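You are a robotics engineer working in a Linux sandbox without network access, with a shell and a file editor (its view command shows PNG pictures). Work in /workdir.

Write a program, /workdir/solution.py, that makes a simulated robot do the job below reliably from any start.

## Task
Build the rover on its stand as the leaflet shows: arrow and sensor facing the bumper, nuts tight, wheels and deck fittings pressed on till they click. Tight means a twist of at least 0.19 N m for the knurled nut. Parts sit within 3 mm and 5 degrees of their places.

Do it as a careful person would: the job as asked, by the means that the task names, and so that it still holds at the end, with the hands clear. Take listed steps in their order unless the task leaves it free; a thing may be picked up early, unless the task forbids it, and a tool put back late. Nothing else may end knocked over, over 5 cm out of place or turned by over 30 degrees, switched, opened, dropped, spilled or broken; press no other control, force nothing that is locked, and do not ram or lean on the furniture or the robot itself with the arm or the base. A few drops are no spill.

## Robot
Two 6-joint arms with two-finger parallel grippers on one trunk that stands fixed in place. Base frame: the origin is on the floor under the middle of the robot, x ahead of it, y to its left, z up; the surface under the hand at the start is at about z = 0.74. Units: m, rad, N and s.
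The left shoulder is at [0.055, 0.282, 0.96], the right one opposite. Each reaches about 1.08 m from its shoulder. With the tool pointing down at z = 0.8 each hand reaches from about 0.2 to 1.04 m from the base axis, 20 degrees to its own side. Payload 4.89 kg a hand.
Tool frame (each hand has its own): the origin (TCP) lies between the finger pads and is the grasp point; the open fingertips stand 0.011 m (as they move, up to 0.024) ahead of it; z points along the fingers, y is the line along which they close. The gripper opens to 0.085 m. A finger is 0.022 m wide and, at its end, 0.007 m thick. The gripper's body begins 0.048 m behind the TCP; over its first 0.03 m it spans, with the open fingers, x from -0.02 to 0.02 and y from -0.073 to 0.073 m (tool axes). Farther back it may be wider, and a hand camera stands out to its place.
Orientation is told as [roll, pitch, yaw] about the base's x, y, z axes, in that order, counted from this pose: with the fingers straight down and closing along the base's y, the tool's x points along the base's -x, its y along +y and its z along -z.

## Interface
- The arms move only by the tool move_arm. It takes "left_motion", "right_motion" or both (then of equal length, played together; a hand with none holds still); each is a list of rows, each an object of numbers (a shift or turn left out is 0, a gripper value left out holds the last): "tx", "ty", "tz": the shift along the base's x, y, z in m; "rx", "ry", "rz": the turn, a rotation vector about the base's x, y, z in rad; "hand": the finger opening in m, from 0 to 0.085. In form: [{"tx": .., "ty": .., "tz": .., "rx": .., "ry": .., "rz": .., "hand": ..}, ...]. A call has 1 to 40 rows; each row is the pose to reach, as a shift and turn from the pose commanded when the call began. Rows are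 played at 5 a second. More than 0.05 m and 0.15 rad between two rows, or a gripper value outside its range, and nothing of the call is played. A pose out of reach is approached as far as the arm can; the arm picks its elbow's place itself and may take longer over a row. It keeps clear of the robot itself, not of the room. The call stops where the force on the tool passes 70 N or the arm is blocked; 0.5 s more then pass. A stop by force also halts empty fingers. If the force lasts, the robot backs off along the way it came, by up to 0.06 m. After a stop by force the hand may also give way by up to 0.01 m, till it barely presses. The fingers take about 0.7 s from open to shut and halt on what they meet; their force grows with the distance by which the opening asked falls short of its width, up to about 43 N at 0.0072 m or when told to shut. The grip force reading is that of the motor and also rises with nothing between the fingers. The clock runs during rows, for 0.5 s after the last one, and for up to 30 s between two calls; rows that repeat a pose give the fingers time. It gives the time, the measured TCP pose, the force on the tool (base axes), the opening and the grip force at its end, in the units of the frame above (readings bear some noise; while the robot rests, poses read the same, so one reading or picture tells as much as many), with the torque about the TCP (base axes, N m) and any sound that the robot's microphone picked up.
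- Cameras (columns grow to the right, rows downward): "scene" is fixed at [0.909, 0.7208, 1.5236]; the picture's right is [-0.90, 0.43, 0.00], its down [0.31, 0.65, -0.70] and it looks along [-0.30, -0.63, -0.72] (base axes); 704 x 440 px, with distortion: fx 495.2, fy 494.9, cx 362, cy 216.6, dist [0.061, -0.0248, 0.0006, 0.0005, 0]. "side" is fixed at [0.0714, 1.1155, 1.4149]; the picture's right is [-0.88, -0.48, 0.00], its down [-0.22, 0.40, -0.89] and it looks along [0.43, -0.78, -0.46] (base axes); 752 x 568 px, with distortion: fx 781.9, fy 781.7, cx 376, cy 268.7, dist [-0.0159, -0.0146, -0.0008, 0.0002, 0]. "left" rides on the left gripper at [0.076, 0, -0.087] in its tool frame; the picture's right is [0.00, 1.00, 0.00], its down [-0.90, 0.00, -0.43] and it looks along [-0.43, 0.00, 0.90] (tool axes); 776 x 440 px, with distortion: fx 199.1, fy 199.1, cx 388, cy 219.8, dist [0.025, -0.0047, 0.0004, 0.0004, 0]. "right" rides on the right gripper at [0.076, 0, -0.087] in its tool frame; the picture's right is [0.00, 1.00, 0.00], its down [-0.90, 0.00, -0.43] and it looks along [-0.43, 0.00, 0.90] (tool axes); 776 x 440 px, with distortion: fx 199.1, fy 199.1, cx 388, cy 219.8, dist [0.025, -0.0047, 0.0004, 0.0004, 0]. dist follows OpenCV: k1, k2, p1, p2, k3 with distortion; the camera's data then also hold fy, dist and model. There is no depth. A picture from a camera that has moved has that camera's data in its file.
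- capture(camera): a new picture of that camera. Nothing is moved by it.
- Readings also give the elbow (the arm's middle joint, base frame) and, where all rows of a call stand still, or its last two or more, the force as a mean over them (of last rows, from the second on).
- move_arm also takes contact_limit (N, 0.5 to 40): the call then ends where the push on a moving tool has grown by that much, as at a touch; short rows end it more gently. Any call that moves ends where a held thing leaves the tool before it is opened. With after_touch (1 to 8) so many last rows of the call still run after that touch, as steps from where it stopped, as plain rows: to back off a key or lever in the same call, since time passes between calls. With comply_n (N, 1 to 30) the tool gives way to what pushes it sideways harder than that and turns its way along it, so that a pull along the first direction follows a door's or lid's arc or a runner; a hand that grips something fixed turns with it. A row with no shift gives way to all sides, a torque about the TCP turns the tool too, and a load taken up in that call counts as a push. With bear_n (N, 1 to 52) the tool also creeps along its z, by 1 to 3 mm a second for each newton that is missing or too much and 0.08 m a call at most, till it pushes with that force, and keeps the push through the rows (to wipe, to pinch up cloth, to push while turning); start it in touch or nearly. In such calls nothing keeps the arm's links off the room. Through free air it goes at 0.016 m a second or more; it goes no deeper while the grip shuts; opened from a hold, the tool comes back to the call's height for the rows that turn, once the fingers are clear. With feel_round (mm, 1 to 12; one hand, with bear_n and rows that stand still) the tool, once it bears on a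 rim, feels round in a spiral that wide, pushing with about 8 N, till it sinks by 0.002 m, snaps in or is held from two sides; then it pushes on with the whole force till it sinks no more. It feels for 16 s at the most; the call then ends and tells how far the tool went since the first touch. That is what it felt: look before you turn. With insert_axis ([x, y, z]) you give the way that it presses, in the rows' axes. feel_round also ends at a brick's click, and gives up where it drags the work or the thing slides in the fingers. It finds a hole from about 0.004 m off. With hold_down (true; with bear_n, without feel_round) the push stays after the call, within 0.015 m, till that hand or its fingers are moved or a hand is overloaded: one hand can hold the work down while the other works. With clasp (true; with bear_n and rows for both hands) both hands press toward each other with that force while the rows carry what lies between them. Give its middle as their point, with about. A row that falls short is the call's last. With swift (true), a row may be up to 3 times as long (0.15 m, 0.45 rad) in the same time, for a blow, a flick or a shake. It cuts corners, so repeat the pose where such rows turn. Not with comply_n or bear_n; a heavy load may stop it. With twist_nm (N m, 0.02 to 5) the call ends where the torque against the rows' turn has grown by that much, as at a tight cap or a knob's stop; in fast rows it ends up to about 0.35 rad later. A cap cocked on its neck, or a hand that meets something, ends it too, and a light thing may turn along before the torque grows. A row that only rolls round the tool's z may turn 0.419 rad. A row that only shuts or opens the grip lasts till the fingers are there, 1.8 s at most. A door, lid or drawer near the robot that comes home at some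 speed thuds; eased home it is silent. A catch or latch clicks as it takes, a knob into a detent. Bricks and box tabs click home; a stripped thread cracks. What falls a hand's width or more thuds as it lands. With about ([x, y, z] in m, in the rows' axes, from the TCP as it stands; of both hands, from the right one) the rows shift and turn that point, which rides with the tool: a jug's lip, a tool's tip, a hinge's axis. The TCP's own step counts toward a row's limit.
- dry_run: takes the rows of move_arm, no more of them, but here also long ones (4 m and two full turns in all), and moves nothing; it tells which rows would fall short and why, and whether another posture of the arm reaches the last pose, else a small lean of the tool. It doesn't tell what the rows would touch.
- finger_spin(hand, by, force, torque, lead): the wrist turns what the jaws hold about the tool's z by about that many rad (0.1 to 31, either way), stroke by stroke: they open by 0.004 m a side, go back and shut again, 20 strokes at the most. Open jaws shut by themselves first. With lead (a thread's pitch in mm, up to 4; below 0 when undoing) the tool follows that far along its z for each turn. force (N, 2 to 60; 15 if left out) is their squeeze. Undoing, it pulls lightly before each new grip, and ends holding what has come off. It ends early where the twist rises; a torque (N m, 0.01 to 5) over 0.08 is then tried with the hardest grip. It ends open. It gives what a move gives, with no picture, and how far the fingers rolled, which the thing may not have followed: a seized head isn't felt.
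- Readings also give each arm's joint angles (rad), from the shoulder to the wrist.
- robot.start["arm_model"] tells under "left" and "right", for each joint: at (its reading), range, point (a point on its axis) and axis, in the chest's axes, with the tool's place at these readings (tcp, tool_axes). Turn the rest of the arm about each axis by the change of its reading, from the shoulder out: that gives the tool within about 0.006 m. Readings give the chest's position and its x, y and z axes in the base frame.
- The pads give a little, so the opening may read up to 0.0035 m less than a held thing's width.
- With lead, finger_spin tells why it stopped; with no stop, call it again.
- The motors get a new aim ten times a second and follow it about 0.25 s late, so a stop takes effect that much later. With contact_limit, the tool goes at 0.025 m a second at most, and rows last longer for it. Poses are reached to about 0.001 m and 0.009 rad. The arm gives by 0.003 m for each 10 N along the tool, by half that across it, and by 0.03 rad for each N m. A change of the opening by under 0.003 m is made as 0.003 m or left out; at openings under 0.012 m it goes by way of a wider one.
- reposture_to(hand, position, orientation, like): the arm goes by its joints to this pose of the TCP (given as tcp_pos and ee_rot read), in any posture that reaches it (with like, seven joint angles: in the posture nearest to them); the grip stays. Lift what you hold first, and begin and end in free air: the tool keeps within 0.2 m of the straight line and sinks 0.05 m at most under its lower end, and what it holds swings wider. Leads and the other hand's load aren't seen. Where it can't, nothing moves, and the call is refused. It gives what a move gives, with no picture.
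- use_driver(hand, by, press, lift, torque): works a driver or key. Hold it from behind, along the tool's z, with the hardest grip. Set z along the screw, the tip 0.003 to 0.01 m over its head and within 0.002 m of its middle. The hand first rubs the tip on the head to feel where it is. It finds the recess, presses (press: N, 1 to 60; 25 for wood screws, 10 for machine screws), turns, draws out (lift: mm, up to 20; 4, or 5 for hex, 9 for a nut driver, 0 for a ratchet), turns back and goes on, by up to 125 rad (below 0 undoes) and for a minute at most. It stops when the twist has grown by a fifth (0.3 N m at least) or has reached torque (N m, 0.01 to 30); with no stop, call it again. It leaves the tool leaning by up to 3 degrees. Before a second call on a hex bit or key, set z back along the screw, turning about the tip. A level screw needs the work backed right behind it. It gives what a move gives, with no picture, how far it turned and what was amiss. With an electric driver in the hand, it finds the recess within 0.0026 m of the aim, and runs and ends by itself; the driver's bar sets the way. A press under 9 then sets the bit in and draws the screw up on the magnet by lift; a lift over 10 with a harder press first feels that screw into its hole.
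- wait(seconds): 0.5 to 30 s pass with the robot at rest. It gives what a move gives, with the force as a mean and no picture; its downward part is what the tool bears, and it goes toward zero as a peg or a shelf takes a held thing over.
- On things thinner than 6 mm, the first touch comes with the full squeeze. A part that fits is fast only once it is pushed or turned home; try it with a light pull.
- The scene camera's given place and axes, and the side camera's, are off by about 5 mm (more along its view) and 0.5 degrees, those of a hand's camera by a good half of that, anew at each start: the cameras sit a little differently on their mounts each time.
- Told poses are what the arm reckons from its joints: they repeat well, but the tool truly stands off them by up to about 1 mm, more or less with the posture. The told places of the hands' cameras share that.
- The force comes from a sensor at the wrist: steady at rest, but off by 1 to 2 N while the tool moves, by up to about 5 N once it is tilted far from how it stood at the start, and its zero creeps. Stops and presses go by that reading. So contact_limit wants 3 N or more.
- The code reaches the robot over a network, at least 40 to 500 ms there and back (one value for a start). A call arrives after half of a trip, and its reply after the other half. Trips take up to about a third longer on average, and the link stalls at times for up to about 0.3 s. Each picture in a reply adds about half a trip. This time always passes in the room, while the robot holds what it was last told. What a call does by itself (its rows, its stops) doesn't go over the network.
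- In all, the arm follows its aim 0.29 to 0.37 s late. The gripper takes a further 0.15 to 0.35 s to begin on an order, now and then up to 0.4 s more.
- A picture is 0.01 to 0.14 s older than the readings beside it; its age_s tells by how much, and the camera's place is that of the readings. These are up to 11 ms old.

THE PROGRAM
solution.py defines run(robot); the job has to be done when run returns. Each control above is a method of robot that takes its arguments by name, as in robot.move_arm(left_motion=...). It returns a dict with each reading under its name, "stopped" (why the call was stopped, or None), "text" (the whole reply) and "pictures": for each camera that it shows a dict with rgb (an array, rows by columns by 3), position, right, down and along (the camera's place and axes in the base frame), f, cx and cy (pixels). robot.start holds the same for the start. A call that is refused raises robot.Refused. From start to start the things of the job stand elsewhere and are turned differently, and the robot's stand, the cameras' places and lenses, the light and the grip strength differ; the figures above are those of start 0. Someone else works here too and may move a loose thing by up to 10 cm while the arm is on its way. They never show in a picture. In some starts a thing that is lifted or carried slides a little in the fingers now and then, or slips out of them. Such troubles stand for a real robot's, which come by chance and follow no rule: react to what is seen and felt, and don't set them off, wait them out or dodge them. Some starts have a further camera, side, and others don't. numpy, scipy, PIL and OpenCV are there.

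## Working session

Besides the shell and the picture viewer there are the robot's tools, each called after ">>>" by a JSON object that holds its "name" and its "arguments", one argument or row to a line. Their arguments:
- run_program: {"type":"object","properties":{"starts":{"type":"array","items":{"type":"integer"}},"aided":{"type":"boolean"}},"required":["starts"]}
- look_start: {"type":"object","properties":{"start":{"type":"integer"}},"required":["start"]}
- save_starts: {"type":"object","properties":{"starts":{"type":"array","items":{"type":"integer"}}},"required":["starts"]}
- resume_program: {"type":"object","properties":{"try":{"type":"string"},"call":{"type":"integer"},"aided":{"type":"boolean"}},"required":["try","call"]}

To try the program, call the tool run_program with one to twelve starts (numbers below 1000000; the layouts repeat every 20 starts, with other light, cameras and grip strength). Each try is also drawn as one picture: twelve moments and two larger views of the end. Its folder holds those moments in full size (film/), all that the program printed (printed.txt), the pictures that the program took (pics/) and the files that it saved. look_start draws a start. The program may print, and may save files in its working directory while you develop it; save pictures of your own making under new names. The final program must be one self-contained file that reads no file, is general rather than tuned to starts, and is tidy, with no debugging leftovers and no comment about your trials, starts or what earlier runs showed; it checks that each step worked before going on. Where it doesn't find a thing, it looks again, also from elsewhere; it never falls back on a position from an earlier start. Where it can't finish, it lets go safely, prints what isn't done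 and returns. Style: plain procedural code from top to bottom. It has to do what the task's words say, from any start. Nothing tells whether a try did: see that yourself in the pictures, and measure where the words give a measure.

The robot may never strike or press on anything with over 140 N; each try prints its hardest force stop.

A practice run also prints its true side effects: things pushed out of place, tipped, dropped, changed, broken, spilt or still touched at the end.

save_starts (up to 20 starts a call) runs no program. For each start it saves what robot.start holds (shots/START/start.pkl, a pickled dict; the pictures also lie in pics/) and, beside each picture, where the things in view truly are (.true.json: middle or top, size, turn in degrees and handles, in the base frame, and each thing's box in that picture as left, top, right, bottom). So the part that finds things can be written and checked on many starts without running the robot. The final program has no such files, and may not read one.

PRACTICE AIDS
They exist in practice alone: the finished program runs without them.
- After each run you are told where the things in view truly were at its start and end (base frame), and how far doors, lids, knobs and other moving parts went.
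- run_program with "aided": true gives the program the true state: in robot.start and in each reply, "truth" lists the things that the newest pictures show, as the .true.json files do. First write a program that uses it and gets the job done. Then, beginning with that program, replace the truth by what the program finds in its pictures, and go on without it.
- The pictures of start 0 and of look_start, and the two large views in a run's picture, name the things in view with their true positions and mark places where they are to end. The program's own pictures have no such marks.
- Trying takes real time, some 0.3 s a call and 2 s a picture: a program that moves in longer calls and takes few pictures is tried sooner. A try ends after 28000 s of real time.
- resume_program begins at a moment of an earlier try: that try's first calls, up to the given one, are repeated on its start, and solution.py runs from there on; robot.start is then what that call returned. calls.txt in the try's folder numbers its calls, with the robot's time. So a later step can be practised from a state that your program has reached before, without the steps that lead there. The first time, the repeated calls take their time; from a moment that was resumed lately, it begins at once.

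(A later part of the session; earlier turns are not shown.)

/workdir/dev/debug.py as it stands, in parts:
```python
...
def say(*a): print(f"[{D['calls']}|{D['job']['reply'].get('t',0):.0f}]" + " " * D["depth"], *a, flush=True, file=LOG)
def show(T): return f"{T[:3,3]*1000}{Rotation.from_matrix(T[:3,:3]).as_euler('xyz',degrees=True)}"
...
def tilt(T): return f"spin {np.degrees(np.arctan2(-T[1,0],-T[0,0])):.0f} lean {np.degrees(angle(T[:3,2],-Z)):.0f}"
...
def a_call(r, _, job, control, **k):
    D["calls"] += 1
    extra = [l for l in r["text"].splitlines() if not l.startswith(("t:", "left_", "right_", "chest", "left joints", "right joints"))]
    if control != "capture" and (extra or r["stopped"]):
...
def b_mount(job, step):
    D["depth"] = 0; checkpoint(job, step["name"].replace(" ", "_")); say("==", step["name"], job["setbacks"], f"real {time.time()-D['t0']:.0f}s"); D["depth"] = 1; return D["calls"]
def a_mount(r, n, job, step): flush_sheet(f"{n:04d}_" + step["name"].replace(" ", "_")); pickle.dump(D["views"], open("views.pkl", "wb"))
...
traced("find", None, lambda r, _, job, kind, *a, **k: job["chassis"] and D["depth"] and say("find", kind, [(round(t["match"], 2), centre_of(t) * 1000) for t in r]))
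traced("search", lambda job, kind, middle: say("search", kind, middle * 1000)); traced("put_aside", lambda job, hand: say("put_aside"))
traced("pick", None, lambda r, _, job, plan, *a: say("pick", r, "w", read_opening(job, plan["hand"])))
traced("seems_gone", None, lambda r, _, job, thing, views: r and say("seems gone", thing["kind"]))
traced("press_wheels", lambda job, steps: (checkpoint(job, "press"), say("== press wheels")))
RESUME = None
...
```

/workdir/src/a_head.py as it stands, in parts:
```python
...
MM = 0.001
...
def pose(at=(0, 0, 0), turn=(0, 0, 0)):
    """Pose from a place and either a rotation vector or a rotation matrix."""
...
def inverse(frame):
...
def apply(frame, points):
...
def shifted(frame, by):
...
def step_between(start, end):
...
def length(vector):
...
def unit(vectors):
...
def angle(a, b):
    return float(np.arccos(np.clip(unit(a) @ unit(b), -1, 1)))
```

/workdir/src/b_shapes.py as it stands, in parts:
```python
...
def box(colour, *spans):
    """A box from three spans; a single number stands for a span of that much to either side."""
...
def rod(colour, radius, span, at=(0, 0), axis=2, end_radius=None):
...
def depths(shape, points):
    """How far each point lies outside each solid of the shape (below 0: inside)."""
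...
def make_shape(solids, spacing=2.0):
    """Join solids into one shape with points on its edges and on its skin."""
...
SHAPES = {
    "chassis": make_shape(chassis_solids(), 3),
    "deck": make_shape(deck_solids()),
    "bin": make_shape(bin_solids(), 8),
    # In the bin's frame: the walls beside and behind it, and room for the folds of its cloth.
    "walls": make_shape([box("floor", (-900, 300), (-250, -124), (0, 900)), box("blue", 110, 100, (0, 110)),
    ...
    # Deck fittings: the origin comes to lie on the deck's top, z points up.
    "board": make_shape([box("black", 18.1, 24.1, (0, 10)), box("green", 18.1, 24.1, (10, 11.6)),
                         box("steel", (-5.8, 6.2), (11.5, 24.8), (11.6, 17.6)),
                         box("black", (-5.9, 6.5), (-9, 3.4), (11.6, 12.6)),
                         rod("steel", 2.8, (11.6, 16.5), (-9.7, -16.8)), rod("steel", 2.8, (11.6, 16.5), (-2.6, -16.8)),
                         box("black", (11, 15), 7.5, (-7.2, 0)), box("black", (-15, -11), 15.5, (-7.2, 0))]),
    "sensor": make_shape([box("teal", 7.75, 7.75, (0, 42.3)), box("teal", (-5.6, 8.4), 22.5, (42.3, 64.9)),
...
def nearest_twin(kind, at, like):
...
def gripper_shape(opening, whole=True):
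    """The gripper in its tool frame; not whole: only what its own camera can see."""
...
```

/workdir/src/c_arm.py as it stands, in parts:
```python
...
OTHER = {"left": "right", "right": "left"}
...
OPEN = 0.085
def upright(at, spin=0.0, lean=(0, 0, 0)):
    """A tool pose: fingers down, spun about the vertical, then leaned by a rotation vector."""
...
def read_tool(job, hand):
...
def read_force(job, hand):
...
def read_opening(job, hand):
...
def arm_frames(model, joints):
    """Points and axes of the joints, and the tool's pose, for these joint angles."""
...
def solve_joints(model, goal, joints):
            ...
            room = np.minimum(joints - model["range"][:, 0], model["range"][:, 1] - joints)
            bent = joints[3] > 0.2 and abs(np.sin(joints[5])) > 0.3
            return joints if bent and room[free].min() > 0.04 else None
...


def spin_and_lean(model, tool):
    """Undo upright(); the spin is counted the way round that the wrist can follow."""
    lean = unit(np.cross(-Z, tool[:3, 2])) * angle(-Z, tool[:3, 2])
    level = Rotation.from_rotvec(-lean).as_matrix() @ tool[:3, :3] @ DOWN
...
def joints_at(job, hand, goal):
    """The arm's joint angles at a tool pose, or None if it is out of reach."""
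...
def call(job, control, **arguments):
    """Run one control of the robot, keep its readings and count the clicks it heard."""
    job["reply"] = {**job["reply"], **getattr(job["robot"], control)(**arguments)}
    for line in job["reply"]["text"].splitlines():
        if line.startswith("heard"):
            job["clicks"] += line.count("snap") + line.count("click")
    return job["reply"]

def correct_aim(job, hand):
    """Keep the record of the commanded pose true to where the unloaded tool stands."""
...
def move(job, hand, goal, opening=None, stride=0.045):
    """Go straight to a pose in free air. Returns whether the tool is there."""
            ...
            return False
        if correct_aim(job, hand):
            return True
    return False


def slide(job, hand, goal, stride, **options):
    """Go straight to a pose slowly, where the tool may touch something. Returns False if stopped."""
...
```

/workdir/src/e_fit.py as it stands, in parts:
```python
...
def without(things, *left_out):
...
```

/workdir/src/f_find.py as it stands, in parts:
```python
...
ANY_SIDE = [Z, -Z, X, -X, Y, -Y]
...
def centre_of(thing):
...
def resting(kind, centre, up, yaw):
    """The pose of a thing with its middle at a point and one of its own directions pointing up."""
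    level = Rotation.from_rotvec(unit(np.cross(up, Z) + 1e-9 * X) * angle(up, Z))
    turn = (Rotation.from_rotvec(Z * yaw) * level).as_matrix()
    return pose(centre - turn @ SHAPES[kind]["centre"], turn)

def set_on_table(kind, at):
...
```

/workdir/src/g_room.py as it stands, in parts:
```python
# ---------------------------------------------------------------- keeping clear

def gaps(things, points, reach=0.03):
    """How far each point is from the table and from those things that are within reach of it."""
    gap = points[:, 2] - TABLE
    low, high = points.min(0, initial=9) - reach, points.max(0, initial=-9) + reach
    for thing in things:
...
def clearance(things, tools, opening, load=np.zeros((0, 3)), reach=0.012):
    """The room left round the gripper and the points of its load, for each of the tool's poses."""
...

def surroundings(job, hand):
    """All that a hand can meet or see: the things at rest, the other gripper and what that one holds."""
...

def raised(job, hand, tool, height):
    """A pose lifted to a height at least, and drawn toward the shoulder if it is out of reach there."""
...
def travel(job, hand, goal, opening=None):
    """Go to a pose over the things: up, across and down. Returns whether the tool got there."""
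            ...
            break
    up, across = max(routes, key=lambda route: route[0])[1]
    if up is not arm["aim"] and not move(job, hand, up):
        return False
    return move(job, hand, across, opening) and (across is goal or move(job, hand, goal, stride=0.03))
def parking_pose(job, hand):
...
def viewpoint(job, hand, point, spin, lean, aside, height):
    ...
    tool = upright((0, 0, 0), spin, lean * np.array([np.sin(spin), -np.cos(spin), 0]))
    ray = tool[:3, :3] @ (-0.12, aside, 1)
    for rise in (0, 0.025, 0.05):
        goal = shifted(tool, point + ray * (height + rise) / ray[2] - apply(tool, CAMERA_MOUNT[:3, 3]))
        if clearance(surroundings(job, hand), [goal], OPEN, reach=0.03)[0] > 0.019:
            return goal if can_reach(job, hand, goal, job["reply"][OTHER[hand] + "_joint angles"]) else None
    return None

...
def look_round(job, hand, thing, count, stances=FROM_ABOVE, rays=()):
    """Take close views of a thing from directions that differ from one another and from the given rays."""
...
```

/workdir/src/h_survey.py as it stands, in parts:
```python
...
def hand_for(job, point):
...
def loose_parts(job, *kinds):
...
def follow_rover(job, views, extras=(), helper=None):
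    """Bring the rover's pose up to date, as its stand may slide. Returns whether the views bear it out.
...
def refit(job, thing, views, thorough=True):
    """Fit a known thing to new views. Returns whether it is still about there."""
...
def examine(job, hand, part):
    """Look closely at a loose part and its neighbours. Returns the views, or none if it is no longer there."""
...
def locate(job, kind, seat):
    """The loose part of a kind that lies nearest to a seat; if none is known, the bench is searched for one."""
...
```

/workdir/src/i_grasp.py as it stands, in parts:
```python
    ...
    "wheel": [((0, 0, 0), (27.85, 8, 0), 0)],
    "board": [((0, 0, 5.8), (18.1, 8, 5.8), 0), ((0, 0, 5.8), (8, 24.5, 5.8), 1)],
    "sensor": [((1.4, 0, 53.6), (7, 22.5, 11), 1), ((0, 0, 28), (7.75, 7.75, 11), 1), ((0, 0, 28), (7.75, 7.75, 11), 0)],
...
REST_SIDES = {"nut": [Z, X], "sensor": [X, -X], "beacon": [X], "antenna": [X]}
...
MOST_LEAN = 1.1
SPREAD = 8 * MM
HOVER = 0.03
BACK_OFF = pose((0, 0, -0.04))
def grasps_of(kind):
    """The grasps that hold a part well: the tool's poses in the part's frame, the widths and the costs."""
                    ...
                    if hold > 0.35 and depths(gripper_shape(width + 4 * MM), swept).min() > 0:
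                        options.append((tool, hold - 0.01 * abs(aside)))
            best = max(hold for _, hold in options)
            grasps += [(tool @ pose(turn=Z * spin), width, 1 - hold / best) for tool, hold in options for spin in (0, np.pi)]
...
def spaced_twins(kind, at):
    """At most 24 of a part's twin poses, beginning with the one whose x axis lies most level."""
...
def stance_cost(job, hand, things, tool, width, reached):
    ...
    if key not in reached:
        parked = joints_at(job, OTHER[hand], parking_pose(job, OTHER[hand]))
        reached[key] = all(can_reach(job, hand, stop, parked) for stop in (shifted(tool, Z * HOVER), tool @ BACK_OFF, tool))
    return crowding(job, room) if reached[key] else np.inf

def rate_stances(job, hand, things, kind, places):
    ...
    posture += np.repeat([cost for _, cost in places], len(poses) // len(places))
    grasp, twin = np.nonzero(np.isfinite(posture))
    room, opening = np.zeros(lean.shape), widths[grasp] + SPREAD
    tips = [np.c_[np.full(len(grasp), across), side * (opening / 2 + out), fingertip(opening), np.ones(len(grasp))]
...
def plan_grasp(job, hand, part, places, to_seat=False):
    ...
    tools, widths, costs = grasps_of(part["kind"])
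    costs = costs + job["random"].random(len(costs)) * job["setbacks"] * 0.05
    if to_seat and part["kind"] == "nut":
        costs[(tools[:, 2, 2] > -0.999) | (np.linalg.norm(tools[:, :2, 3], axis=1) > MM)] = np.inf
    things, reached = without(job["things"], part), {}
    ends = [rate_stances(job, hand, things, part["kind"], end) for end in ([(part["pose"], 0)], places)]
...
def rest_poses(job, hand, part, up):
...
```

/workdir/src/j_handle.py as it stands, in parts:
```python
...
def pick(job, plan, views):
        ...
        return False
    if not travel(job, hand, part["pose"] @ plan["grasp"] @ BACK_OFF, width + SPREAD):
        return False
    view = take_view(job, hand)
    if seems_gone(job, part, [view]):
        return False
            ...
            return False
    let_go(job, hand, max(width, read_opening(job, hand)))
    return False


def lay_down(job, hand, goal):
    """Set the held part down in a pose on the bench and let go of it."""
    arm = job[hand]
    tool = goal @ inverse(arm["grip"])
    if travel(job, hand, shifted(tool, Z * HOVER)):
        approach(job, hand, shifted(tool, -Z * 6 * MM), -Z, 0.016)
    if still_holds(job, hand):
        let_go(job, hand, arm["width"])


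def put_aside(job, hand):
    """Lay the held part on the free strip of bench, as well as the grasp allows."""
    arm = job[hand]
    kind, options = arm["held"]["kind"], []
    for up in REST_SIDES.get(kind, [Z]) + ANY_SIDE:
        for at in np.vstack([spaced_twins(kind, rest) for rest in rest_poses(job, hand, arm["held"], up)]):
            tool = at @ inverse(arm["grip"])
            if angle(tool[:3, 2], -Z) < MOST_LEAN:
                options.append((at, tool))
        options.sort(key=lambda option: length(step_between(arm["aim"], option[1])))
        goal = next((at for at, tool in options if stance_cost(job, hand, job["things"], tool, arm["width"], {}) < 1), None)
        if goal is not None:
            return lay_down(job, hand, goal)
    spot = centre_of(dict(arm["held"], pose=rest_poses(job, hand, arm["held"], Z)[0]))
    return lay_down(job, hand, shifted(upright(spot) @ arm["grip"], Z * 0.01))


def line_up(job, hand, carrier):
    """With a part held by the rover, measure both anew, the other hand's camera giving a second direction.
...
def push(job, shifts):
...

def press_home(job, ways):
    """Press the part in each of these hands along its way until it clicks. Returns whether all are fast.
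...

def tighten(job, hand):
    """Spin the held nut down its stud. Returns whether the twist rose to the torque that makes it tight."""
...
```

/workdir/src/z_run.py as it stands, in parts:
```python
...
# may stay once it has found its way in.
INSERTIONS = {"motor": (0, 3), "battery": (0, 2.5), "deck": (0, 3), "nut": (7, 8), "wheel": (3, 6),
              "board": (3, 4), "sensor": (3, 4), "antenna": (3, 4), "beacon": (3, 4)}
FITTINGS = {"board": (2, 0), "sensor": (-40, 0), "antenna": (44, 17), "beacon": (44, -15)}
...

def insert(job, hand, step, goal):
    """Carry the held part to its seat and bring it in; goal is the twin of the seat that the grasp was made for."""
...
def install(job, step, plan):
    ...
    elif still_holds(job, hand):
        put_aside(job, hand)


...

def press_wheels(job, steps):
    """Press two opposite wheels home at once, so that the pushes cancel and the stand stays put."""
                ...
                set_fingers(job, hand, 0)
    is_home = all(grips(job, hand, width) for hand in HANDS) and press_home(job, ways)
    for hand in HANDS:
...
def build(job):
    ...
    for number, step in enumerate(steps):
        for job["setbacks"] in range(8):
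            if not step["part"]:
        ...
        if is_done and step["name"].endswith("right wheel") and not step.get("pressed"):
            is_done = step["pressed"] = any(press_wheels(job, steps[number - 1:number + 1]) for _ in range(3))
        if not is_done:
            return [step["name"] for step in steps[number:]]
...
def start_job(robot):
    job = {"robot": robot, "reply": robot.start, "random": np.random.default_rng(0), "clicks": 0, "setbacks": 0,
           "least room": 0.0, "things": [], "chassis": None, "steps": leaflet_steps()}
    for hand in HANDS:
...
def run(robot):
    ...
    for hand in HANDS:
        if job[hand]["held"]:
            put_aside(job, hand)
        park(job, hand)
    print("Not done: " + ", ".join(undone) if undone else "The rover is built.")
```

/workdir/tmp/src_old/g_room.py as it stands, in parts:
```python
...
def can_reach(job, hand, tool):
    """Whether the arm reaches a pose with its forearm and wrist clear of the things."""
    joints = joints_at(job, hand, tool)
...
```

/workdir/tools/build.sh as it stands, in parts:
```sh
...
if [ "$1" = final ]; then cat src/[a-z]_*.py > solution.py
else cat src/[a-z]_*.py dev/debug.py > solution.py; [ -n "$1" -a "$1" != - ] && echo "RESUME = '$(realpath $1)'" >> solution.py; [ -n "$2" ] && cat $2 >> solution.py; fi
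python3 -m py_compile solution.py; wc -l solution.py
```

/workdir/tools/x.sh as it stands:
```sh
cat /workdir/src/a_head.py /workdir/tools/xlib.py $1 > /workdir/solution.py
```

```bash
cd /workdir; cp -r src tmp/src_v2; python3 - <<'E'
import re
def sub(f,a,b):
    s=open('src/'+f).read(); assert s.count(a)==1,(f,a,s.count(a)); open('src/'+f,'w').write(s.replace(a,b))
sub('b_shapes.py','''    "board": make_shape([box("black", 18.1, 24.1, (0, 10)), box("green", 18.1, 24.1, (10, 11.6)),
                         box("steel", (-5.8, 6.2), (11.5, 24.8), (11.6, 17.6)),
                         box("black", (-5.9, 6.5), (-9, 3.4), (11.6, 12.6)),
                         rod("steel", 2.8, (11.6, 16.5), (-9.7, -16.8)), rod("steel", 2.8, (11.6, 16.5), (-2.6, -16.8)),
''','''    "board": make_shape([box("black", 18.1, 24.1, (0, 11.2)), box("green", 18.1, 24.1, (11.2, 12.8)),
                         box("steel", (-5.8, 6.2), (11.5, 24.8), (12.8, 18.8)),
                         box("black", (-5.9, 6.5), (-9, 3.4), (12.8, 13.8)),
                         rod("steel", 2.8, (12.8, 17.7), (-9.7, -16.8)), rod("steel", 2.8, (12.8, 17.7), (-2.6, -16.8)),
''')
sub('i_grasp.py','''[((0, 0, 5.8), (18.1, 8, 5.8), 0), ((0, 0, 5.8), (8, 24.5, 5.8), 1)]''','''[((0, 0, 6.4), (18.1, 8, 6.4), 0), ((0, 0, 6.4), (8, 24.5, 6.4), 1)]''')
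sub('i_grasp.py','''                        options.append((tool, hold - 0.01 * abs(aside)))
''','''                        tightness = max(1 - depths(gripper_shape(width + SPREAD), swept).min() / (3 * MM), 0)
                        options.append((tool, hold - 0.01 * abs(aside) - 0.4 * tightness))
''')
# remember stances that failed
sub('i_grasp.py','''    costs = costs + job["random"].random(len(costs)) * job["setbacks"] * 0.05
    if to_seat and part["kind"] == "nut":
        costs[(tools[:, 2, 2] > -0.999) | (np.linalg.norm(tools[:, :2, 3], axis=1) > MM)] = np.inf
''','''    if to_seat and part["kind"] == "nut":
        costs = np.where((tools[:, 2, 2] < -0.999) & (np.linalg.norm(tools[:, :2, 3], axis=1) < MM), costs, np.inf)
''')
sub('i_grasp.py','''    grasp, twin = np.nonzero(np.isfinite(posture))
''','''    for tool in job["failed stances"]:
        near = np.linalg.norm(stances[..., :3, 3] - tool[:3, 3], axis=-1) < 8 * MM
        posture += 0.3 * (near & (np.abs(stances[..., :3, 1] @ tool[:3, 1]) > 0.95) & (stances[..., :3, 2] @ tool[:3, 2] > 0.95))
    grasp, twin = np.nonzero(np.isfinite(posture))
''')
sub('i_grasp.py','''        parked = joints_at(job, OTHER[hand], parking_pose(job, OTHER[hand]))
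        reached[key] = all(can_reach(job, hand, stop, parked) for stop in (shifted(tool, Z * HOVER), tool @ BACK_OFF, tool))
''','''        parked = link_things(job, OTHER[hand], joints_at(job, OTHER[hand], parking_pose(job, OTHER[hand])))
        reached[key] = all(can_reach(job, hand, things + parked, stop) for stop in (shifted(tool, Z * HOVER), tool @ BACK_OFF, tool))
''')
# the other arm as an obstacle
s=open('src/g_room.py').read()
a=s.index('def surroundings'); b=s.index('def raised')
s=s[:a]+'''def link_ends(job, hand, joints):
    """The two ends of the forearm and of each link of the wrist."""
    points, _, tool = arm_frames(job[hand]["model"], np.array(joints))
    corners = np.vstack([points[3:6], apply(tool, -Z * 0.24)])
    return zip(corners, corners[1:])


def link_things(job, hand, joints):
    """The forearm and the wrist as things, with room to spare round them."""
    things = []
    for start, end in link_ends(job, hand, joints):
        key = ("link", round(length(end - start) / MM, -1))
        if key not in SHAPES:
            SHAPES[key] = make_shape([rod("grey", 70, (-60, key[1] + 60))], 200)
        things.append({"shape": SHAPES[key], "pose": pose(start, turn_between(Z, end - start))})
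    return things


def surroundings(job, hand):
    """All that a hand can meet or see: the things at rest, the other arm and what that one holds."""
    other = OTHER[hand]
    things = job["things"] + link_things(job, other, job["reply"][other + "_joint angles"])
    things.append({"shape": gripper_shape(read_opening(job, other)), "pose": job[other]["aim"]})
    if job[other]["held"]:
        job[other]["held"]["pose"] = job[other]["aim"] @ job[other]["grip"]
        things.append(job[other]["held"])
    return things


def can_reach(job, hand, things, tool):
    """Whether the arm reaches a pose with its forearm and wrist clear of the things and of the robot's trunk."""
    joints = joints_at(job, hand, tool)
    if joints is None:
        return False
    points = np.vstack([np.linspace(start, end, 8) for start, end in link_ends(job, hand, joints)])
    return gaps(things, points, 0.08).min() > 0.07 and np.linalg.norm(points[:, :2], axis=1).min() > TRUNK_ROOM


'''+s[b:]
s=s.replace('''# ---------------------------------------------------------------- keeping clear

''','''# ---------------------------------------------------------------- keeping clear

TRUNK_ROOM = 0.0


''')
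open('src/g_room.py','w').write(s)
sub('g_room.py','''    up, across = max(routes, key=lambda route: route[0])[1]
    if up is not arm["aim"] and not move(job, hand, up):
''','''    room, (up, across) = max(routes, key=lambda route: route[0])
    if room < -5 * MM or up is not arm["aim"] and not move(job, hand, up):
''')
sub('g_room.py','''    ray = tool[:3, :3] @ (-0.12, aside, 1)
''','''    ray, things = tool[:3, :3] @ (-0.12, aside, 1), surroundings(job, hand)
''')
sub('g_room.py','''        if clearance(surroundings(job, hand), [goal], OPEN, reach=0.03)[0] > 0.019:
            return goal if can_reach(job, hand, goal, job["reply"][OTHER[hand] + "_joint angles"]) else None
''','''        if clearance(things, [goal], OPEN, reach=0.03)[0] > 0.019:
            return goal if can_reach(job, hand, things, goal) else None
''')
sub('a_head.py','''    return float(np.arccos(np.clip(unit(a) @ unit(b), -1, 1)))
''','''    return float(np.arccos(np.clip(unit(a) @ unit(b), -1, 1)))


def turn_between(a, b):
    """The rotation vector of the shortest turn from one direction to another."""
    return unit(np.cross(a, b) + 1e-12 * X) * angle(a, b)
''')
sub('c_arm.py','''unit(np.cross(-Z, tool[:3, 2])) * angle(-Z, tool[:3, 2])''','''turn_between(-Z, tool[:3, 2])''')
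sub('f_find.py','''    level = Rotation.from_rotvec(unit(np.cross(up, Z) + 1e-9 * X) * angle(up, Z))
    turn = (Rotation.from_rotvec(Z * yaw) * level).as_matrix()
''','''    turn = (Rotation.from_rotvec(Z * yaw) * Rotation.from_rotvec(turn_between(up, Z))).as_matrix()
''')
sub('c_arm.py','''    job["reply"] = {**job["reply"], **getattr(job["robot"], control)(**arguments)}
    for line in job["reply"]["text"].splitlines():
        if line.startswith("heard"):
            job["clicks"] += line.count("snap") + line.count("click")
''','''    try:
        reply = getattr(job["robot"], control)(**arguments)
    except job["robot"].Refused as refusal:
        print(f"The robot refused {control}: {refusal}")
        reply = {"stopped": "refused", "text": ""}
    job["reply"] = {**job["reply"], **reply}
    for line in reply["text"].splitlines():
        if line.startswith("heard"):
            job["clicks"] += line.count("snap") + line.count("click") - line.count("pop")
''')
sub('c_arm.py','''        if correct_aim(job, hand):
            return True
    return False
''','''        if correct_aim(job, hand):
            return True
        if "out of reach" in job["reply"]["text"]:
            break
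    return False
''')
# handling
sub('j_handle.py','''    if not travel(job, hand, part["pose"] @ plan["grasp"] @ BACK_OFF, width + SPREAD):
        return False
''','''    if not travel(job, hand, part["pose"] @ plan["grasp"] @ BACK_OFF, width + SPREAD):
        job["failed stances"].append(part["pose"] @ plan["grasp"])
        return False
''')
sub('j_handle.py','''    let_go(job, hand, max(width, read_opening(job, hand)))
    return False
''','''    job["failed stances"].append(goal)
    let_go(job, hand, max(width, read_opening(job, hand) - SPREAD))
    return False
''')
s=open('src/j_handle.py').read()
a=s.index('def lay_down'); b=s.index('def line_up')
s=s[:a]+'''def lay_down(job, hand, goal):
    """Set the held part down in a pose on the bench and let go of it, if the hand gets there."""
    arm = job[hand]
    tool = goal @ inverse(arm["grip"])
    if not travel(job, hand, shifted(tool, Z * HOVER)):
        job["failed stances"].append(tool)
    elif approach(job, hand, shifted(tool, -Z * 6 * MM), -Z, 0.016) < HOVER and still_holds(job, hand):
        let_go(job, hand, arm["width"])


def put_aside(job, hand):
    """Lay what a hand may still hold on the free strip of bench, as well as the grasp allows."""
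    arm = job[hand]
    for up in (REST_SIDES.get(arm["held"]["kind"], [Z]) + ANY_SIDE if arm["held"] else []):
        if not still_holds(job, hand):
            return
        rests = np.vstack([spaced_twins(arm["held"]["kind"], at) for at in rest_poses(job, hand, arm["held"], up)])
        tools = [tool for tool in rests @ inverse(arm["grip"]) if angle(tool[:3, 2], -Z) < MOST_LEAN]
        tools.sort(key=lambda tool: length(step_between(arm["aim"], tool)))
        tool = next((tool for tool in tools if stance_cost(job, hand, job["things"], tool, arm["width"], {}) < 1), None)
        if tool is not None:
            lay_down(job, hand, tool @ arm["grip"])
    if still_holds(job, hand):
        spot = rest_poses(job, hand, arm["held"], Z)[0][:3, 3]
        lay_down(job, hand, set_on_table(arm["held"]["kind"], upright(spot) @ arm["grip"]))


'''+s[b:]
a=s.index('def press_home'); b=s.index('def tighten')
s=s[:a]+'''def bear_on(job, ways, force, steps, clicks=np.inf):
    """Push hands along their ways in small steps, up to a force or a count of clicks, and ease off sideways forces."""
    forces = push(job, {hand: np.zeros(3) for hand in ways})
    for _ in range(steps):
        load = np.mean([-forces[hand] @ way for hand, way in ways.items()])
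        if job["clicks"] >= clicks or load > force or not all(grips(job, hand, job[hand]["width"]) for hand in ways):
            break
        forces = push(job, {hand: way * 1.3 * MM + (forces[hand] + way * load) * GIVE / 3 for hand, way in ways.items()})
    return forces


def press_home(job, ways, clicks):
    """Press the part in each of these hands along its way until the count of clicks is reached.

    Returns whether all are fast. Where a click was not heard, a light pull tells.
    """
    forces = bear_on(job, ways, 32, 25, clicks)
    for _ in range(6):
        if max(map(length, forces.values())) > 3.5:
            forces = push(job, {hand: force * GIVE * 0.8 for hand, force in forces.items()})
    if job["clicks"] >= clicks:
        return True
    places = {hand: job[hand]["aim"][:3, 3] for hand in ways}
    forces = bear_on(job, {hand: -way for hand, way in ways.items()}, 5, 6)
    push(job, {hand: place - job[hand]["aim"][:3, 3] for hand, place in places.items()})
    return all(forces[hand] @ way > 4 for hand, way in ways.items())


'''+s[b:]
open('src/j_handle.py','w').write(s)
# steps
sub('z_run.py','''"deck": (0, 3), "nut": (7, 8), "wheel": (3, 6),
              "board": (3, 4), "sensor"''','''"deck": (0, 1.5), "nut": (7, 8), "wheel": (3, 6),
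              "board": (6, 7), "sensor"''')
s=open('src/z_run.py').read()
a=s.index('def insert'); b=s.index('def press_wheels')
s=s[:a]+'''def enter(job, hand, kind, tool, way):
    """Lead the held part along its way into the seat, feeling for it if need be. Returns how far short it stays."""
    arm, left_short = job[hand], INSERTIONS[kind][0] * MM
    arm["idle force"] = read_force(job, hand)
    beyond = -left_short if kind == "wheel" else 1.5 * MM
    short = approach(job, hand, shifted(tool, way * beyond), way, 0.022) - beyond
    if left_short + 1.5 * MM < short < 0.02:
        short = ease_in(job, hand, shifted(tool, -way * left_short), way, 5 if kind == "wheel" else 8) + left_short
    if INSERTIONS[kind][1] * MM < short < 0.02 and kind != "wheel" and grips(job, hand, arm["width"]):
        call(job, "move_arm", **{hand + "_motion": [{}, {}]}, bear_n=8, feel_round=3, insert_axis=way.tolist())
        arm["aim"] = read_tool(job, hand)
        short = (tool[:3, 3] - arm["aim"][:3, 3]) @ way
    return short


def insert(job, hand, step, goal):
    """Carry the held part to its seat and bring it in; goal is the twin of the seat that the grasp was made for."""
    arm, kind, clicks = job[hand], step["kind"], job["clicks"] + 1
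    for _ in range(4):
        if not still_holds(job, hand):
            break
        tool, way = seat_stance(job, hand, step, goal)
        if not travel(job, hand, shifted(tool, -way * HOVER)):
            job["failed stances"].append(tool)
            continue
        if not line_up(job, hand, step["carrier"] and step["carrier"]["part"]):
            continue
        tool, way = seat_stance(job, hand, step, goal)
        off_axis = length(arm["grip"][:2, 3]) > 1.5 * MM or arm["grip"][2, 2] > -0.998
        if clearance(job["things"], [tool], arm["width"])[0] < -MM or kind == "nut" and off_axis:
            break
        move(job, hand, shifted(tool, -way * HOVER))
        short = enter(job, hand, kind, tool, way)
        is_in = short < INSERTIONS[kind][1] * MM + MM and grips(job, hand, arm["width"])
        if is_in and (kind not in FITTINGS or press_home(job, {hand: way}, clicks)):
            return True
        slide(job, hand, shifted(arm["aim"], -way * (HOVER - short)), 3 * MM, contact_limit=8)
    return False


def install(job, step, plan):
    """Put the held part in its seat, make it fast and look whether it sits right."""
    hand, part, kind = plan["hand"], plan["part"], step["kind"]
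    if insert(job, hand, step, plan["goal"]):
        is_fast = kind != "nut" or tighten(job, hand)
        let_go(job, hand, plan["width"])
        views = look_round(job, hand, part, 3)
        follow_rover(job, views)
        if refit(job, part, views) and is_fast and is_seated(job, step, part, 5 * MM * (kind == "wheel")):
            part["pose"], step["part"] = nearest_twin(kind, part["pose"], seat_of(job, step)), part


def mount(job, step):
    """One move that brings a step's part from wherever it lies to its seat, or nearer to it."""
    seat = seat_of(job, step)
    part = locate(job, step["kind"], seat)
    views = part and examine(job, hand_for(job, centre_of(part)), part)
    plan = views and plan_move(job, part, seat)
    if plan and (plan["part"] is not part or plan["hand"] != views[0]["hand"]):
        views = examine(job, plan["hand"], plan["part"])
    if plan and views and pick(job, plan, views):
        if plan["to seat"]:
            install(job, step, plan)
        else:
            lay_down(job, plan["hand"], plan["goal"])
        put_aside(job, plan["hand"])


'''+s[b:]
open('src/z_run.py','w').write(s)
sub('z_run.py','def press_wheels(job, steps):','def press_wheels(job, steps, clicks):')
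sub('z_run.py','and press_home(job, ways)','and press_home(job, ways, clicks)')
sub('z_run.py','''        for job["setbacks"] in range(8):''','''        for _ in range(10):''')
sub('z_run.py','''            is_done = step["pressed"] = any(press_wheels(job, steps[number - 1:number + 1]) for _ in range(3))
''','''            clicks = job["clicks"] + 2
            is_done = step["pressed"] = any(press_wheels(job, steps[number - 1:number + 1], clicks) for _ in range(3))
''')
sub('z_run.py','''"clicks": 0, "setbacks": 0,
           "least room": 0.0,''','''"clicks": 0,
           "failed stances": [], "least room": 0.0,''')
sub('z_run.py','''        if job[hand]["held"]:
            put_aside(job, hand)
''','''        put_aside(job, hand)
''')
s=open('dev/debug.py').read()
s=s.replace('''say("==", step["name"], job["setbacks"], f"real''','''say("==", step["name"], f"real''')
s=s.replace('''lambda job, steps: (checkpoint''','''lambda job, steps, c: (checkpoint''').replace('''lambda job, hand: say("put_aside")''','''lambda job, hand: job[hand]["held"] and say("put_aside")''')
s=s.replace('''l.startswith(("t:", ''','''l.startswith(("t:", "stops so far", ''')
open('dev/debug.py','w').write(s)
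E
cat > tmp/v3.py <<'E'
exec(open('/workdir/tmp/plan1.py').read().split("if __name__")[0])
job=setup(4)
for p,spin,lean in (((0.4292,0.2003,0.9852),None,None),):
    T=pose(p,Rotation.from_euler('xyz',[180,57.3,157.1],degrees=True).as_matrix()); j=joints_at(job,'left',T); print(np.array(list(link_ends(job,'left',j))), j)
    T=pose((.4306,.2194,.9862),Rotation.from_euler('xyz',[-178.3,53.8,159.3],degrees=True).as_matrix()); j=joints_at(job,'left',T); print(np.array(list(link_ends(job,'left',j))), j)
E
OMP_NUM_THREADS=1 python3 tmp/v3.py
```

```text
[[[0.01 0.41 1.38]
  [0.19 0.41 1.03]]

 [[0.19 0.41 1.03]
  [0.18 0.28 1.03]]

 [[0.18 0.28 1.03]
  [0.24 0.28 1.11]]] [ 0.03 -0.12  0.    2.79  3.64  1.26 -0.2 ]
[[[-0.04  0.41  1.37]
  [ 0.18  0.42  1.05]]

 [[ 0.18  0.42  1.05]
  [ 0.19  0.29  1.05]]

 [[ 0.19  0.29  1.05]
  [ 0.25  0.29  1.13]]] [-0.05 -0.25  0.    2.78  3.42  1.21 -0.25]
```

```bash
cd /workdir; python3 - <<'E'
def sub(f,a,b):
    s=open('src/'+f).read(); assert s.count(a)==1,(f,a,s.count(a)); open('src/'+f,'w').write(s.replace(a,b))
sub('g_room.py','''TRUNK_ROOM = 0.0


''','')
sub('g_room.py',''' and np.linalg.norm(points[:, :2], axis=1).min() > TRUNK_ROOM''','')
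sub('g_room.py',''' clear of the things and of the robot's trunk.''',''' clear of the things.''')
sub('c_arm.py','bent = joints[3] > 0.2 and','bent = 0.2 < joints[3] < 2.65 and')
E
export OMP_NUM_THREADS=1 OPENBLAS_NUM_THREADS=1; tools/build.sh; (time python3 tmp/plan1.py 4 12 13 14 > tmp/p_a.txt 2>&1) & python3 tmp/plan1.py 1 8 9 15 17 > tmp/p_b.txt 2>&1; wait; cut -c1-190 tmp/p_a.txt tmp/p_b.txt
```

```text
1882 solution.py
== 4
sensor right REST sensor least 0.8 cost 1.43 w 45 pick (-161,3) room [3.49] place (0,15) room [8.51] grip [-57.14   0.     0.41] up [1. 0. 0.] 10.6s
sensor right  least 0.8 cost 0.96 w 45 pick (-0,45) room [4.02] place (-0,45) room [12.] grip [-34.41   0.    51.82] up [-0.  0.  1.] 0.2s
beacon right  least 0.8 cost 1.34 w 18 pick (4,34) room [3.] place (-84,30) room [1.49] grip [-2.    0.   33.51] up [-0.  0.  1.] 4.0s
== 12
rear nut right REST nut least 0.8 cost 1.88 w 25 pick (-1,15) room [3.03] place (-45,0) room [12.] grip [ 2.8   0.   21.08] up [ 0. -1.  0.] 13.8s
rear nut right REST nut least 0.8 cost 1.50 w 25 pick (135,30) room [3.71] place (-60,60) room [3.83] grip [-4.92 -0.   22.48] up [0. 0. 1.] 6.6s
rear nut right  least 0.8 cost 0.20 w 25 pick (-0,0) room [4.53] place (8,0) room [4.48] grip [ 0.    0.   20.38] up [-0.  0.  1.] 0.4s
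sensor right REST sensor least 0.8 cost 1.44 w 45 pick (-33,19) room [3.78] place (-135,15) room [9.63] grip [52.14  0.    2.91] up [1. 0. 0.] 6.9s
sensor left  least 0.8 cost 0.99 w 45 pick (45,45) room [4.02] place (-0,45) room [12.] grip [-34.41   0.    51.82] up [-0. -0.  1.] 1.6s
beacon right  least 0.8 cost 1.74 w 18 pick (-7,30) room [2.57] place (-82,60) room [1.72] grip [-12.12  -0.    29.89] up [0. 0. 1.] 1.0s
== 13
rear nut right REST nut least 0.8 cost 0.47 w 25 pick (-32,1) room [3.39] place (-0,0) room [6.53] grip [-0.   -0.   20.38] up [0. 0. 1.] 11.8s
rear nut left  least 0.8 cost 0.20 w 25 pick (-0,0) room [4.53] place (-3,0) room [4.48] grip [-0.   -0.   20.38] up [-0. -0.  1.] 2.8s
board right REST board least 0.8 cost 0.98 w 36 pick (-15,14) room [5.16] place (-45,30) room [5.38] grip [ 3.2   0.   22.15] up [0. 0. 1.] 2.8s
board right  least 0.8 cost 0.51 w 49 pick (45,0) room [12.] place (0,0) room [4.97] grip [ 0.    0.   24.67] up [0. 0. 1.] 0.1s
sensor right REST sensor least 0.8 cost 1.59 w 45 pick (-68,22) room [2.95] place (45,0) room [12.] grip [-56.1    0.    16.83] up [1. 0. 0.] 16.8s
sensor left  least 0.8 cost 1.12 w 45 pick (-135,60) room [4.24] place (-180,30) room [12.] grip [23.09  0.   60.05] up [0. 0. 1.] 1.4s
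beacon right REST beacon least -0.4 cost 2.95 w 35 pick (-68,30) room [-0.22] place (90,0) room [10.86] grip [  2.5  -10.3   21.73] up [-0.71 -0.71  0.  ] 26.1s
beacon right  least 0.8 cost 1.60 w 18 pick (0,30) room [2.89] place (-78,60) room [2.31] grip [-12.12  -0.    29.89] up [-0. -0.  1.] 0.9s
== 14
front nut right REST nut least 0.8 cost 1.02 w 25 pick (-87,12) room [2.46] place (-0,45) room [5.4] grip [ 6.98  0.   21.56] up [0. 0. 1.] 7.5s
front nut right  least 0.8 cost 0.20 w 25 pick (-0,0) room [4.53] place (4,0) room [4.48] grip [-0.   -0.   20.38] up [-0. -0.  1.] 0.6s
rear nut right REST nut least 0.8 cost 1.64 w 25 pick (91,15) room [3.13] place (0,15) room [6.] grip [-2.7   0.   16.86] up [ 0. -1.  0.] 11.6s
rear nut right REST nut least 0.8 cost 1.43 w 25 pick (0,30) room [3.71] place (-60,60) room [3.83] grip [-4.92 -0.   22.48] up [0. 0. 1.] 6.0s
rear nut right  least 0.8 cost 0.20 w 25 pick (0,0) room [4.53] place (4,0) room [4.48] grip [-0.   -0.   20.38] up [-0. -0.  1.] 0.4s
sensor right REST sensor least 0.8 cost 1.41 w 16 pick (-59,6) room [3.34] place (90,0) room [11.8] grip [25.5   0.   19.96] up [1. 0. 0.] 12.7s
sensor left  least 0.8 cost 1.01 w 45 pick (-90,45) room [4.02] place (0,45) room [12.] grip [-34.41   0.    51.82] up [-0.  0.  1.] 1.6s
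beacon right  least 0.8 cost 1.99 w 18 pick (66,32) room [1.7] place (-71,60) room [1.29] grip [-12.12  -0.    29.89] up [ 0. -0.  1.] 0.8s
== 1
sensor right  least 0.8 cost 0.92 w 45 pick (-90,38) room [4.49] place (-0,45) room [12.] grip [-36.91   0.    54.32] up [-0. -0.  1.] 4.7s
beacon right REST beacon least 0.8 cost 2.00 w 35 pick (69,3) room [3.96] place (0,0) room [9.36] grip [  0.   -10.3   20.23] up [ 0. -1.  0.] 25.7s
beacon right  least 0.8 cost 1.71 w 18 pick (90,60) room [2.86] place (97,30) room [1.93] grip [ 2.    0.   33.51] up [0. 0. 1.] 1.4s
== 8
front nut right REST nut least 0.8 cost 2.09 w 25 pick (103,22) room [1.35] place (0,15) room [6.64] grip [-7.7   0.   20.31] up [ 0. -1.  0.] 12.9s
front nut right REST nut least 0.8 cost 1.43 w 25 pick (0,30) room [3.71] place (-60,60) room [3.83] grip [-4.92 -0.   22.48] up [0. 0. 1.] 7.0s
front nut right  least 0.8 cost 0.20 w 25 pick (-0,0) room [4.53] place (11,0) room [4.48] grip [ 0.    0.   20.38] up [0. 0. 1.] 0.5s
rear nut right REST nut least 0.8 cost 2.07 w 25 pick (170,15) room [0.92] place (-60,60) room [2.41] grip [-2.42  0.   23.98] up [0. 0. 1.] 8.9s
rear nut right  least 0.8 cost 0.20 w 25 pick (-0,0) room [4.53] place (11,0) room [4.48] grip [ 0.    0.   20.38] up [0. 0. 1.] 0.5s
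sensor right REST sensor least 0.8 cost 1.56 w 45 pick (159,18) room [4.51] place (0,0) room [12.] grip [-51.1    0.    20.33] up [1. 0. 0.] 4.7s
sensor right  least 0.8 cost 0.97 w 45 pick (-0,45) room [4.02] place (-0,45) room [12.] grip [-34.41   0.    51.82] up [-0.  0.  1.] 0.1s
beacon right REST beacon least 0.8 cost 1.85 w 18 pick (-43,2) room [4.1] place (0,0) room [8.75] grip [-14.     0.    21.39] up [ 0. -1.  0.] 17.5s
beacon right  least 0.8 cost 1.61 w 18 pick (0,30) room [2.89] place (-79,60) room [2.23] grip [-12.12  -0.    29.89] up [ 0. -0.  1.] 0.8s
== 9
rear nut right REST nut least 0.8 cost 0.65 w 25 pick (94,3) room [1.82] place (-0,0) room [6.53] grip [-2.5   0.   20.38] up [0. 0. 1.] 7.0s
rear nut right  least 0.8 cost 0.20 w 25 pick (-0,0) room [4.53] place (12,0) room [4.48] grip [-0.   -0.   20.38] up [-0. -0.  1.] 0.5s
beacon right REST beacon least 0.8 cost 2.44 w 18 pick (147,15) room [1.54] place (0,0) room [10.25] grip [-11.5   -0.    22.89] up [-0.  1.  0.] 16.5s
beacon right  least 0.8 cost 1.60 w 18 pick (0,30) room [2.89] place (-78,60) room [2.31] grip [-12.12  -0.    29.89] up [ 0. -0.  1.] 0.8s
== 15
front right motor right  least 0.8 cost 0.83 w 25 pick (90,1) room [2.05] place (90,0) room [3.15] grip [ 8.1   0.   21.05] up [0. 0. 1.] 0.2s
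board right  least 0.8 cost 0.84 w 36 pick (-87,6) room [5.95] place (90,15) room [3.77] grip [-4.16 -0.   27.78] up [-0. -0.  1.] 0.4s
sensor right REST sensor least 0.8 cost 1.13 w 16 pick (9,3) room [4.74] place (135,15) room [5.39] grip [24.55  0.   22.7 ] up [1. 0. 0.] 13.8s
sensor left  least 0.8 cost 0.98 w 45 pick (-45,45) room [4.02] place (-0,45) room [12.] grip [-34.41   0.    51.82] up [-0. -0.  1.] 1.4s
beacon right REST beacon least 0.8 cost 1.97 w 18 pick (-76,4) room [3.81] place (0,0) room [8.75] grip [-14.     0.    21.39] up [ 0. -1.  0.] 20.0s
beacon right  least 0.8 cost 1.63 w 18 pick (0,30) room [2.89] place (-73,60) room [2.08] grip [-12.12  -0.    29.89] up [0. 0. 1.] 1.4s
== 17
board right  least 0.8 cost 0.86 w 36 pick (-77,15) room [6.9] place (90,15) room [3.77] grip [-4.16 -0.   27.78] up [-0.  0.  1.] 0.2s
sensor NO PLAN 1.9s
beacon right REST beacon least 0.8 cost 1.94 w 35 pick (1,1) room [3.25] place (0,0) room [7.86] grip [ 5.   10.3  18.73] up [-0.97 -0.26  0.  ] 15.1s
beacon right  least 0.8 cost 1.58 w 18 pick (90,30) room [2.89] place (-75,60) room [2.89] grip [-12.12   0.    29.89] up [-0.  0.  1.] 0.6s
real	3m1.592s
user	2m57.547s
sys	0m2.316s
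```

```bash
cd /workdir; cat > tmp/v4.py <<'E'
exec(open('/workdir/tmp/plan1.py').read().split("if __name__")[0])
job=setup(17)
for step in job['steps']:
    seat=seat_of(job,step); part=min(loose_parts(job,step['kind']),key=lambda p:length(centre_of(p)-seat[:3,3]))
    if step['kind']=='sensor': break
    part['pose']=seat; step['part']=part
print(show(part['pose']), part['pose'][:3,:3])
print([(t['name'],t['centre'],t['yaw'],t['tilt']) for t in truth.things(17) if 'sensor' in t['name'] or 'bin' in t['name']])
for t in job['things']:
    if t['kind'] in ('bin','right tray','antenna','beacon'): print(t['kind'],show(t['pose']))
c=centre_of(part)
sheet([render(job['things'],c,az,el,0.1,400) for az,el in ((np.pi,1.5),(np.pi,0.5),(np.pi/2,0.4))],3)
job['least room']=-0.0016
things=without(job['things'],part)
r=rate_stances(job,'right',things,'sensor',[(part['pose'],0)]); tools,widths,costs=grasps_of('sensor')
ok=np.flatnonzero(np.isfinite(r['costs'][:,0])); print(len(tools),len(ok),np.isfinite(r['posture']).sum())
out=[]
for i in ok:
    T=r['stances'][i,0]; room=min(clearance(things,[T@pose((0,0,-b))],o)[0] for o,b in ((widths[i]+SPREAD,0),(widths[i],0),(widths[i]+SPREAD,.012),(widths[i]+SPREAD,.03)))
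    out.append((room,i))
for room,i in sorted(out,reverse=True)[:12]:
    T=r['stances'][i,0]; print(f'{room*1000:.1f}',widths[i],tilt(T),f'{costs[i]:.2f}',{t['kind']:round(clearance([t],[T],widths[i]+SPREAD)[0]*1000,1) for t in things if clearance([t],[T],widths[i]+SPREAD)[0]<0.003}, joints_at(job,'right',T))
E
OMP_NUM_THREADS=1 python3 tmp/v4.py
```

```text
[ 795.06 -400.97  756.25] [ 82.99 -56.19 -35.83] [[ 0.45 -0.6  -0.66]
 [-0.33  0.58 -0.75]
 [ 0.83  0.55  0.07]]
[('range sensor', [0.773, -0.42, 0.758], -44.0, 86)]
beacon [ 773.16 -232.59  756.31] [107.54 -85.77 -16.33]
antenna [ 739.26 -340.69  756.72] [ -0.04   0.04 -57.  ]
right tray [ 613.75 -205.04  748.7 ] [   0.      0.   -179.95]
bin [ 831.07 -597.35  740.  ] [0. 0. 0.]
2970 106 868
0.4 0.0155 (-113,47) 0.46 {'chassis': np.float64(0.4), 'deck': np.float64(0.4), 'motor': np.float64(0.4), 'wheel': np.float64(0.4), 'battery': np.float64(0.4), 'board': np.float64(0.4), 'beacon': np.float64(0.4), 'antenna': np.float64(0.4), 'nut': np.float64(0.4), 'left tray': np.float64(0.4), 'right tray': np.float64(0.4), 'bin': np.float64(0.4), 'walls': np.float64(0.4), 'leaflet': np.float64(0.4)} None
0.4 0.0155 (67,47) 0.46 {'chassis': np.float64(0.4), 'deck': np.float64(0.4), 'motor': np.float64(0.4), 'wheel': np.float64(0.4), 'battery': np.float64(0.4), 'board': np.float64(0.4), 'beacon': np.float64(0.4), 'antenna': np.float64(0.4), 'nut': np.float64(0.4), 'left tray': np.float64(0.4), 'right tray': np.float64(0.4), 'bin': np.float64(0.4), 'walls': np.float64(0.4), 'leaflet': np.float64(0.4)} None
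-0.6 0.0155 (-113,47) 0.55 {'chassis': np.float64(0.6), 'deck': np.float64(0.6), 'motor': np.float64(0.6), 'wheel': np.float64(0.6), 'battery': np.float64(0.6), 'board': np.float64(0.6), 'beacon': np.float64(0.6), 'antenna': np.float64(0.6), 'nut': np.float64(0.6), 'left tray': np.float64(0.6), 'right tray': np.float64(0.6), 'bin': np.float64(-0.6), 'walls': np.float64(0.6), 'leaflet': np.float64(0.6)} None
-0.6 0.0155 (67,47) 0.55 {'chassis': np.float64(0.6), 'deck': np.float64(0.6), 'motor': np.float64(0.6), 'wheel': np.float64(0.6), 'battery': np.float64(0.6), 'board': np.float64(0.6), 'beacon': np.float64(0.6), 'antenna': np.float64(0.6), 'nut': np.float64(0.6), 'left tray': np.float64(0.6), 'right tray': np.float64(0.6), 'bin': np.float64(-0.6), 'walls': np.float64(0.6), 'leaflet': np.float64(0.6)} None
-0.6 0.0155 (-113,47) 0.38 {'chassis': np.float64(-0.6), 'deck': np.float64(-0.6), 'motor': np.float64(-0.6), 'wheel': np.float64(-0.6), 'battery': np.float64(-0.6), 'board': np.float64(-0.6), 'beacon': np.float64(-0.6), 'antenna': np.float64(-0.6), 'nut': np.float64(-0.6), 'left tray': np.float64(-0.6), 'right tray': np.float64(-0.6), 'bin': np.float64(-0.6), 'walls': np.float64(-0.6), 'leaflet': np.float64(-0.6)} None
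-0.6 0.0155 (67,47) 0.38 {'chassis': np.float64(-0.6), 'deck': np.float64(-0.6), 'motor': np.float64(-0.6), 'wheel': np.float64(-0.6), 'battery': np.float64(-0.6), 'board': np.float64(-0.6), 'beacon': np.float64(-0.6), 'antenna': np.float64(-0.6), 'nut': np.float64(-0.6), 'left tray': np.float64(-0.6), 'right tray': np.float64(-0.6), 'bin': np.float64(-0.6), 'walls': np.float64(-0.6), 'leaflet': np.float64(-0.6)} None
-0.7 0.0155 (-113,47) 0.67 {'chassis': np.float64(-0.4), 'deck': np.float64(-0.4), 'motor': np.float64(-0.4), 'wheel': np.float64(-0.4), 'battery': np.float64(-0.4), 'board': np.float64(-0.4), 'beacon': np.float64(-0.4), 'antenna': np.float64(-0.4), 'nut': np.float64(-0.4), 'left tray': np.float64(-0.4), 'right tray': np.float64(-0.4), 'bin': np.float64(-0.7), 'walls': np.float64(-0.4), 'leaflet': np.float64(-0.4)} None
-0.7 0.0155 (67,47) 0.67 {'chassis': np.float64(-0.4), 'deck': np.float64(-0.4), 'motor': np.float64(-0.4), 'wheel': np.float64(-0.4), 'battery': np.float64(-0.4), 'board': np.float64(-0.4), 'beacon': np.float64(-0.4), 'antenna': np.float64(-0.4), 'nut': np.float64(-0.4), 'left tray': np.float64(-0.4), 'right tray': np.float64(-0.4), 'bin': np.float64(-0.7), 'walls': np.float64(-0.4), 'leaflet': np.float64(-0.4)} None
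-1.6 0.0155 (-113,47) 0.29 {'chassis': np.float64(-1.6), 'deck': np.float64(-1.6), 'motor': np.float64(-1.6), 'wheel': np.float64(-1.6), 'battery': np.float64(-1.6), 'board': np.float64(-1.6), 'beacon': np.float64(-1.6), 'antenna': np.float64(-1.6), 'nut': np.float64(-1.6), 'left tray': np.float64(-1.6), 'right tray': np.float64(-1.6), 'bin': np.float64(-1.6), 'walls': np.float64(-1.6), 'leaflet': np.float64(-1.6)} None
-1.6 0.0155 (67,47) 0.29 {'chassis': np.float64(-1.6), 'deck': np.float64(-1.6), 'motor': np.float64(-1.6), 'wheel': np.float64(-1.6), 'battery': np.float64(-1.6), 'board': np.float64(-1.6), 'beacon': np.float64(-1.6), 'antenna': np.float64(-1.6), 'nut': np.float64(-1.6), 'left tray': np.float64(-1.6), 'right tray': np.float64(-1.6), 'bin': np.float64(-1.6), 'walls': np.float64(-1.6), 'leaflet': np.float64(-1.6)} None
-2.6 0.0155 (-113,47) 1.06 {'chassis': np.float64(1.8), 'deck': np.float64(1.8), 'motor': np.float64(1.8), 'wheel': np.float64(1.8), 'battery': np.float64(1.8), 'board': np.float64(1.8), 'beacon': np.float64(1.8), 'antenna': np.float64(1.8), 'nut': np.float64(1.8), 'left tray': np.float64(1.8), 'right tray': np.float64(1.3), 'bin': np.float64(-2.6), 'walls': np.float64(1.8), 'leaflet': np.float64(1.8)} None
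-2.6 0.0155 (67,47) 1.06 {'chassis': np.float64(1.8), 'deck': np.float64(1.8), 'motor': np.float64(1.8), 'wheel': np.float64(1.8), 'battery': np.float64(1.8), 'board': np.float64(1.8), 'beacon': np.float64(1.8), 'antenna': np.float64(1.8), 'nut': np.float64(1.8), 'left tray': np.float64(1.8), 'right tray': np.float64(1.3), 'bin': np.float64(-2.6), 'walls': np.float64(-0.4), 'leaflet': np.float64(1.8)} None
```

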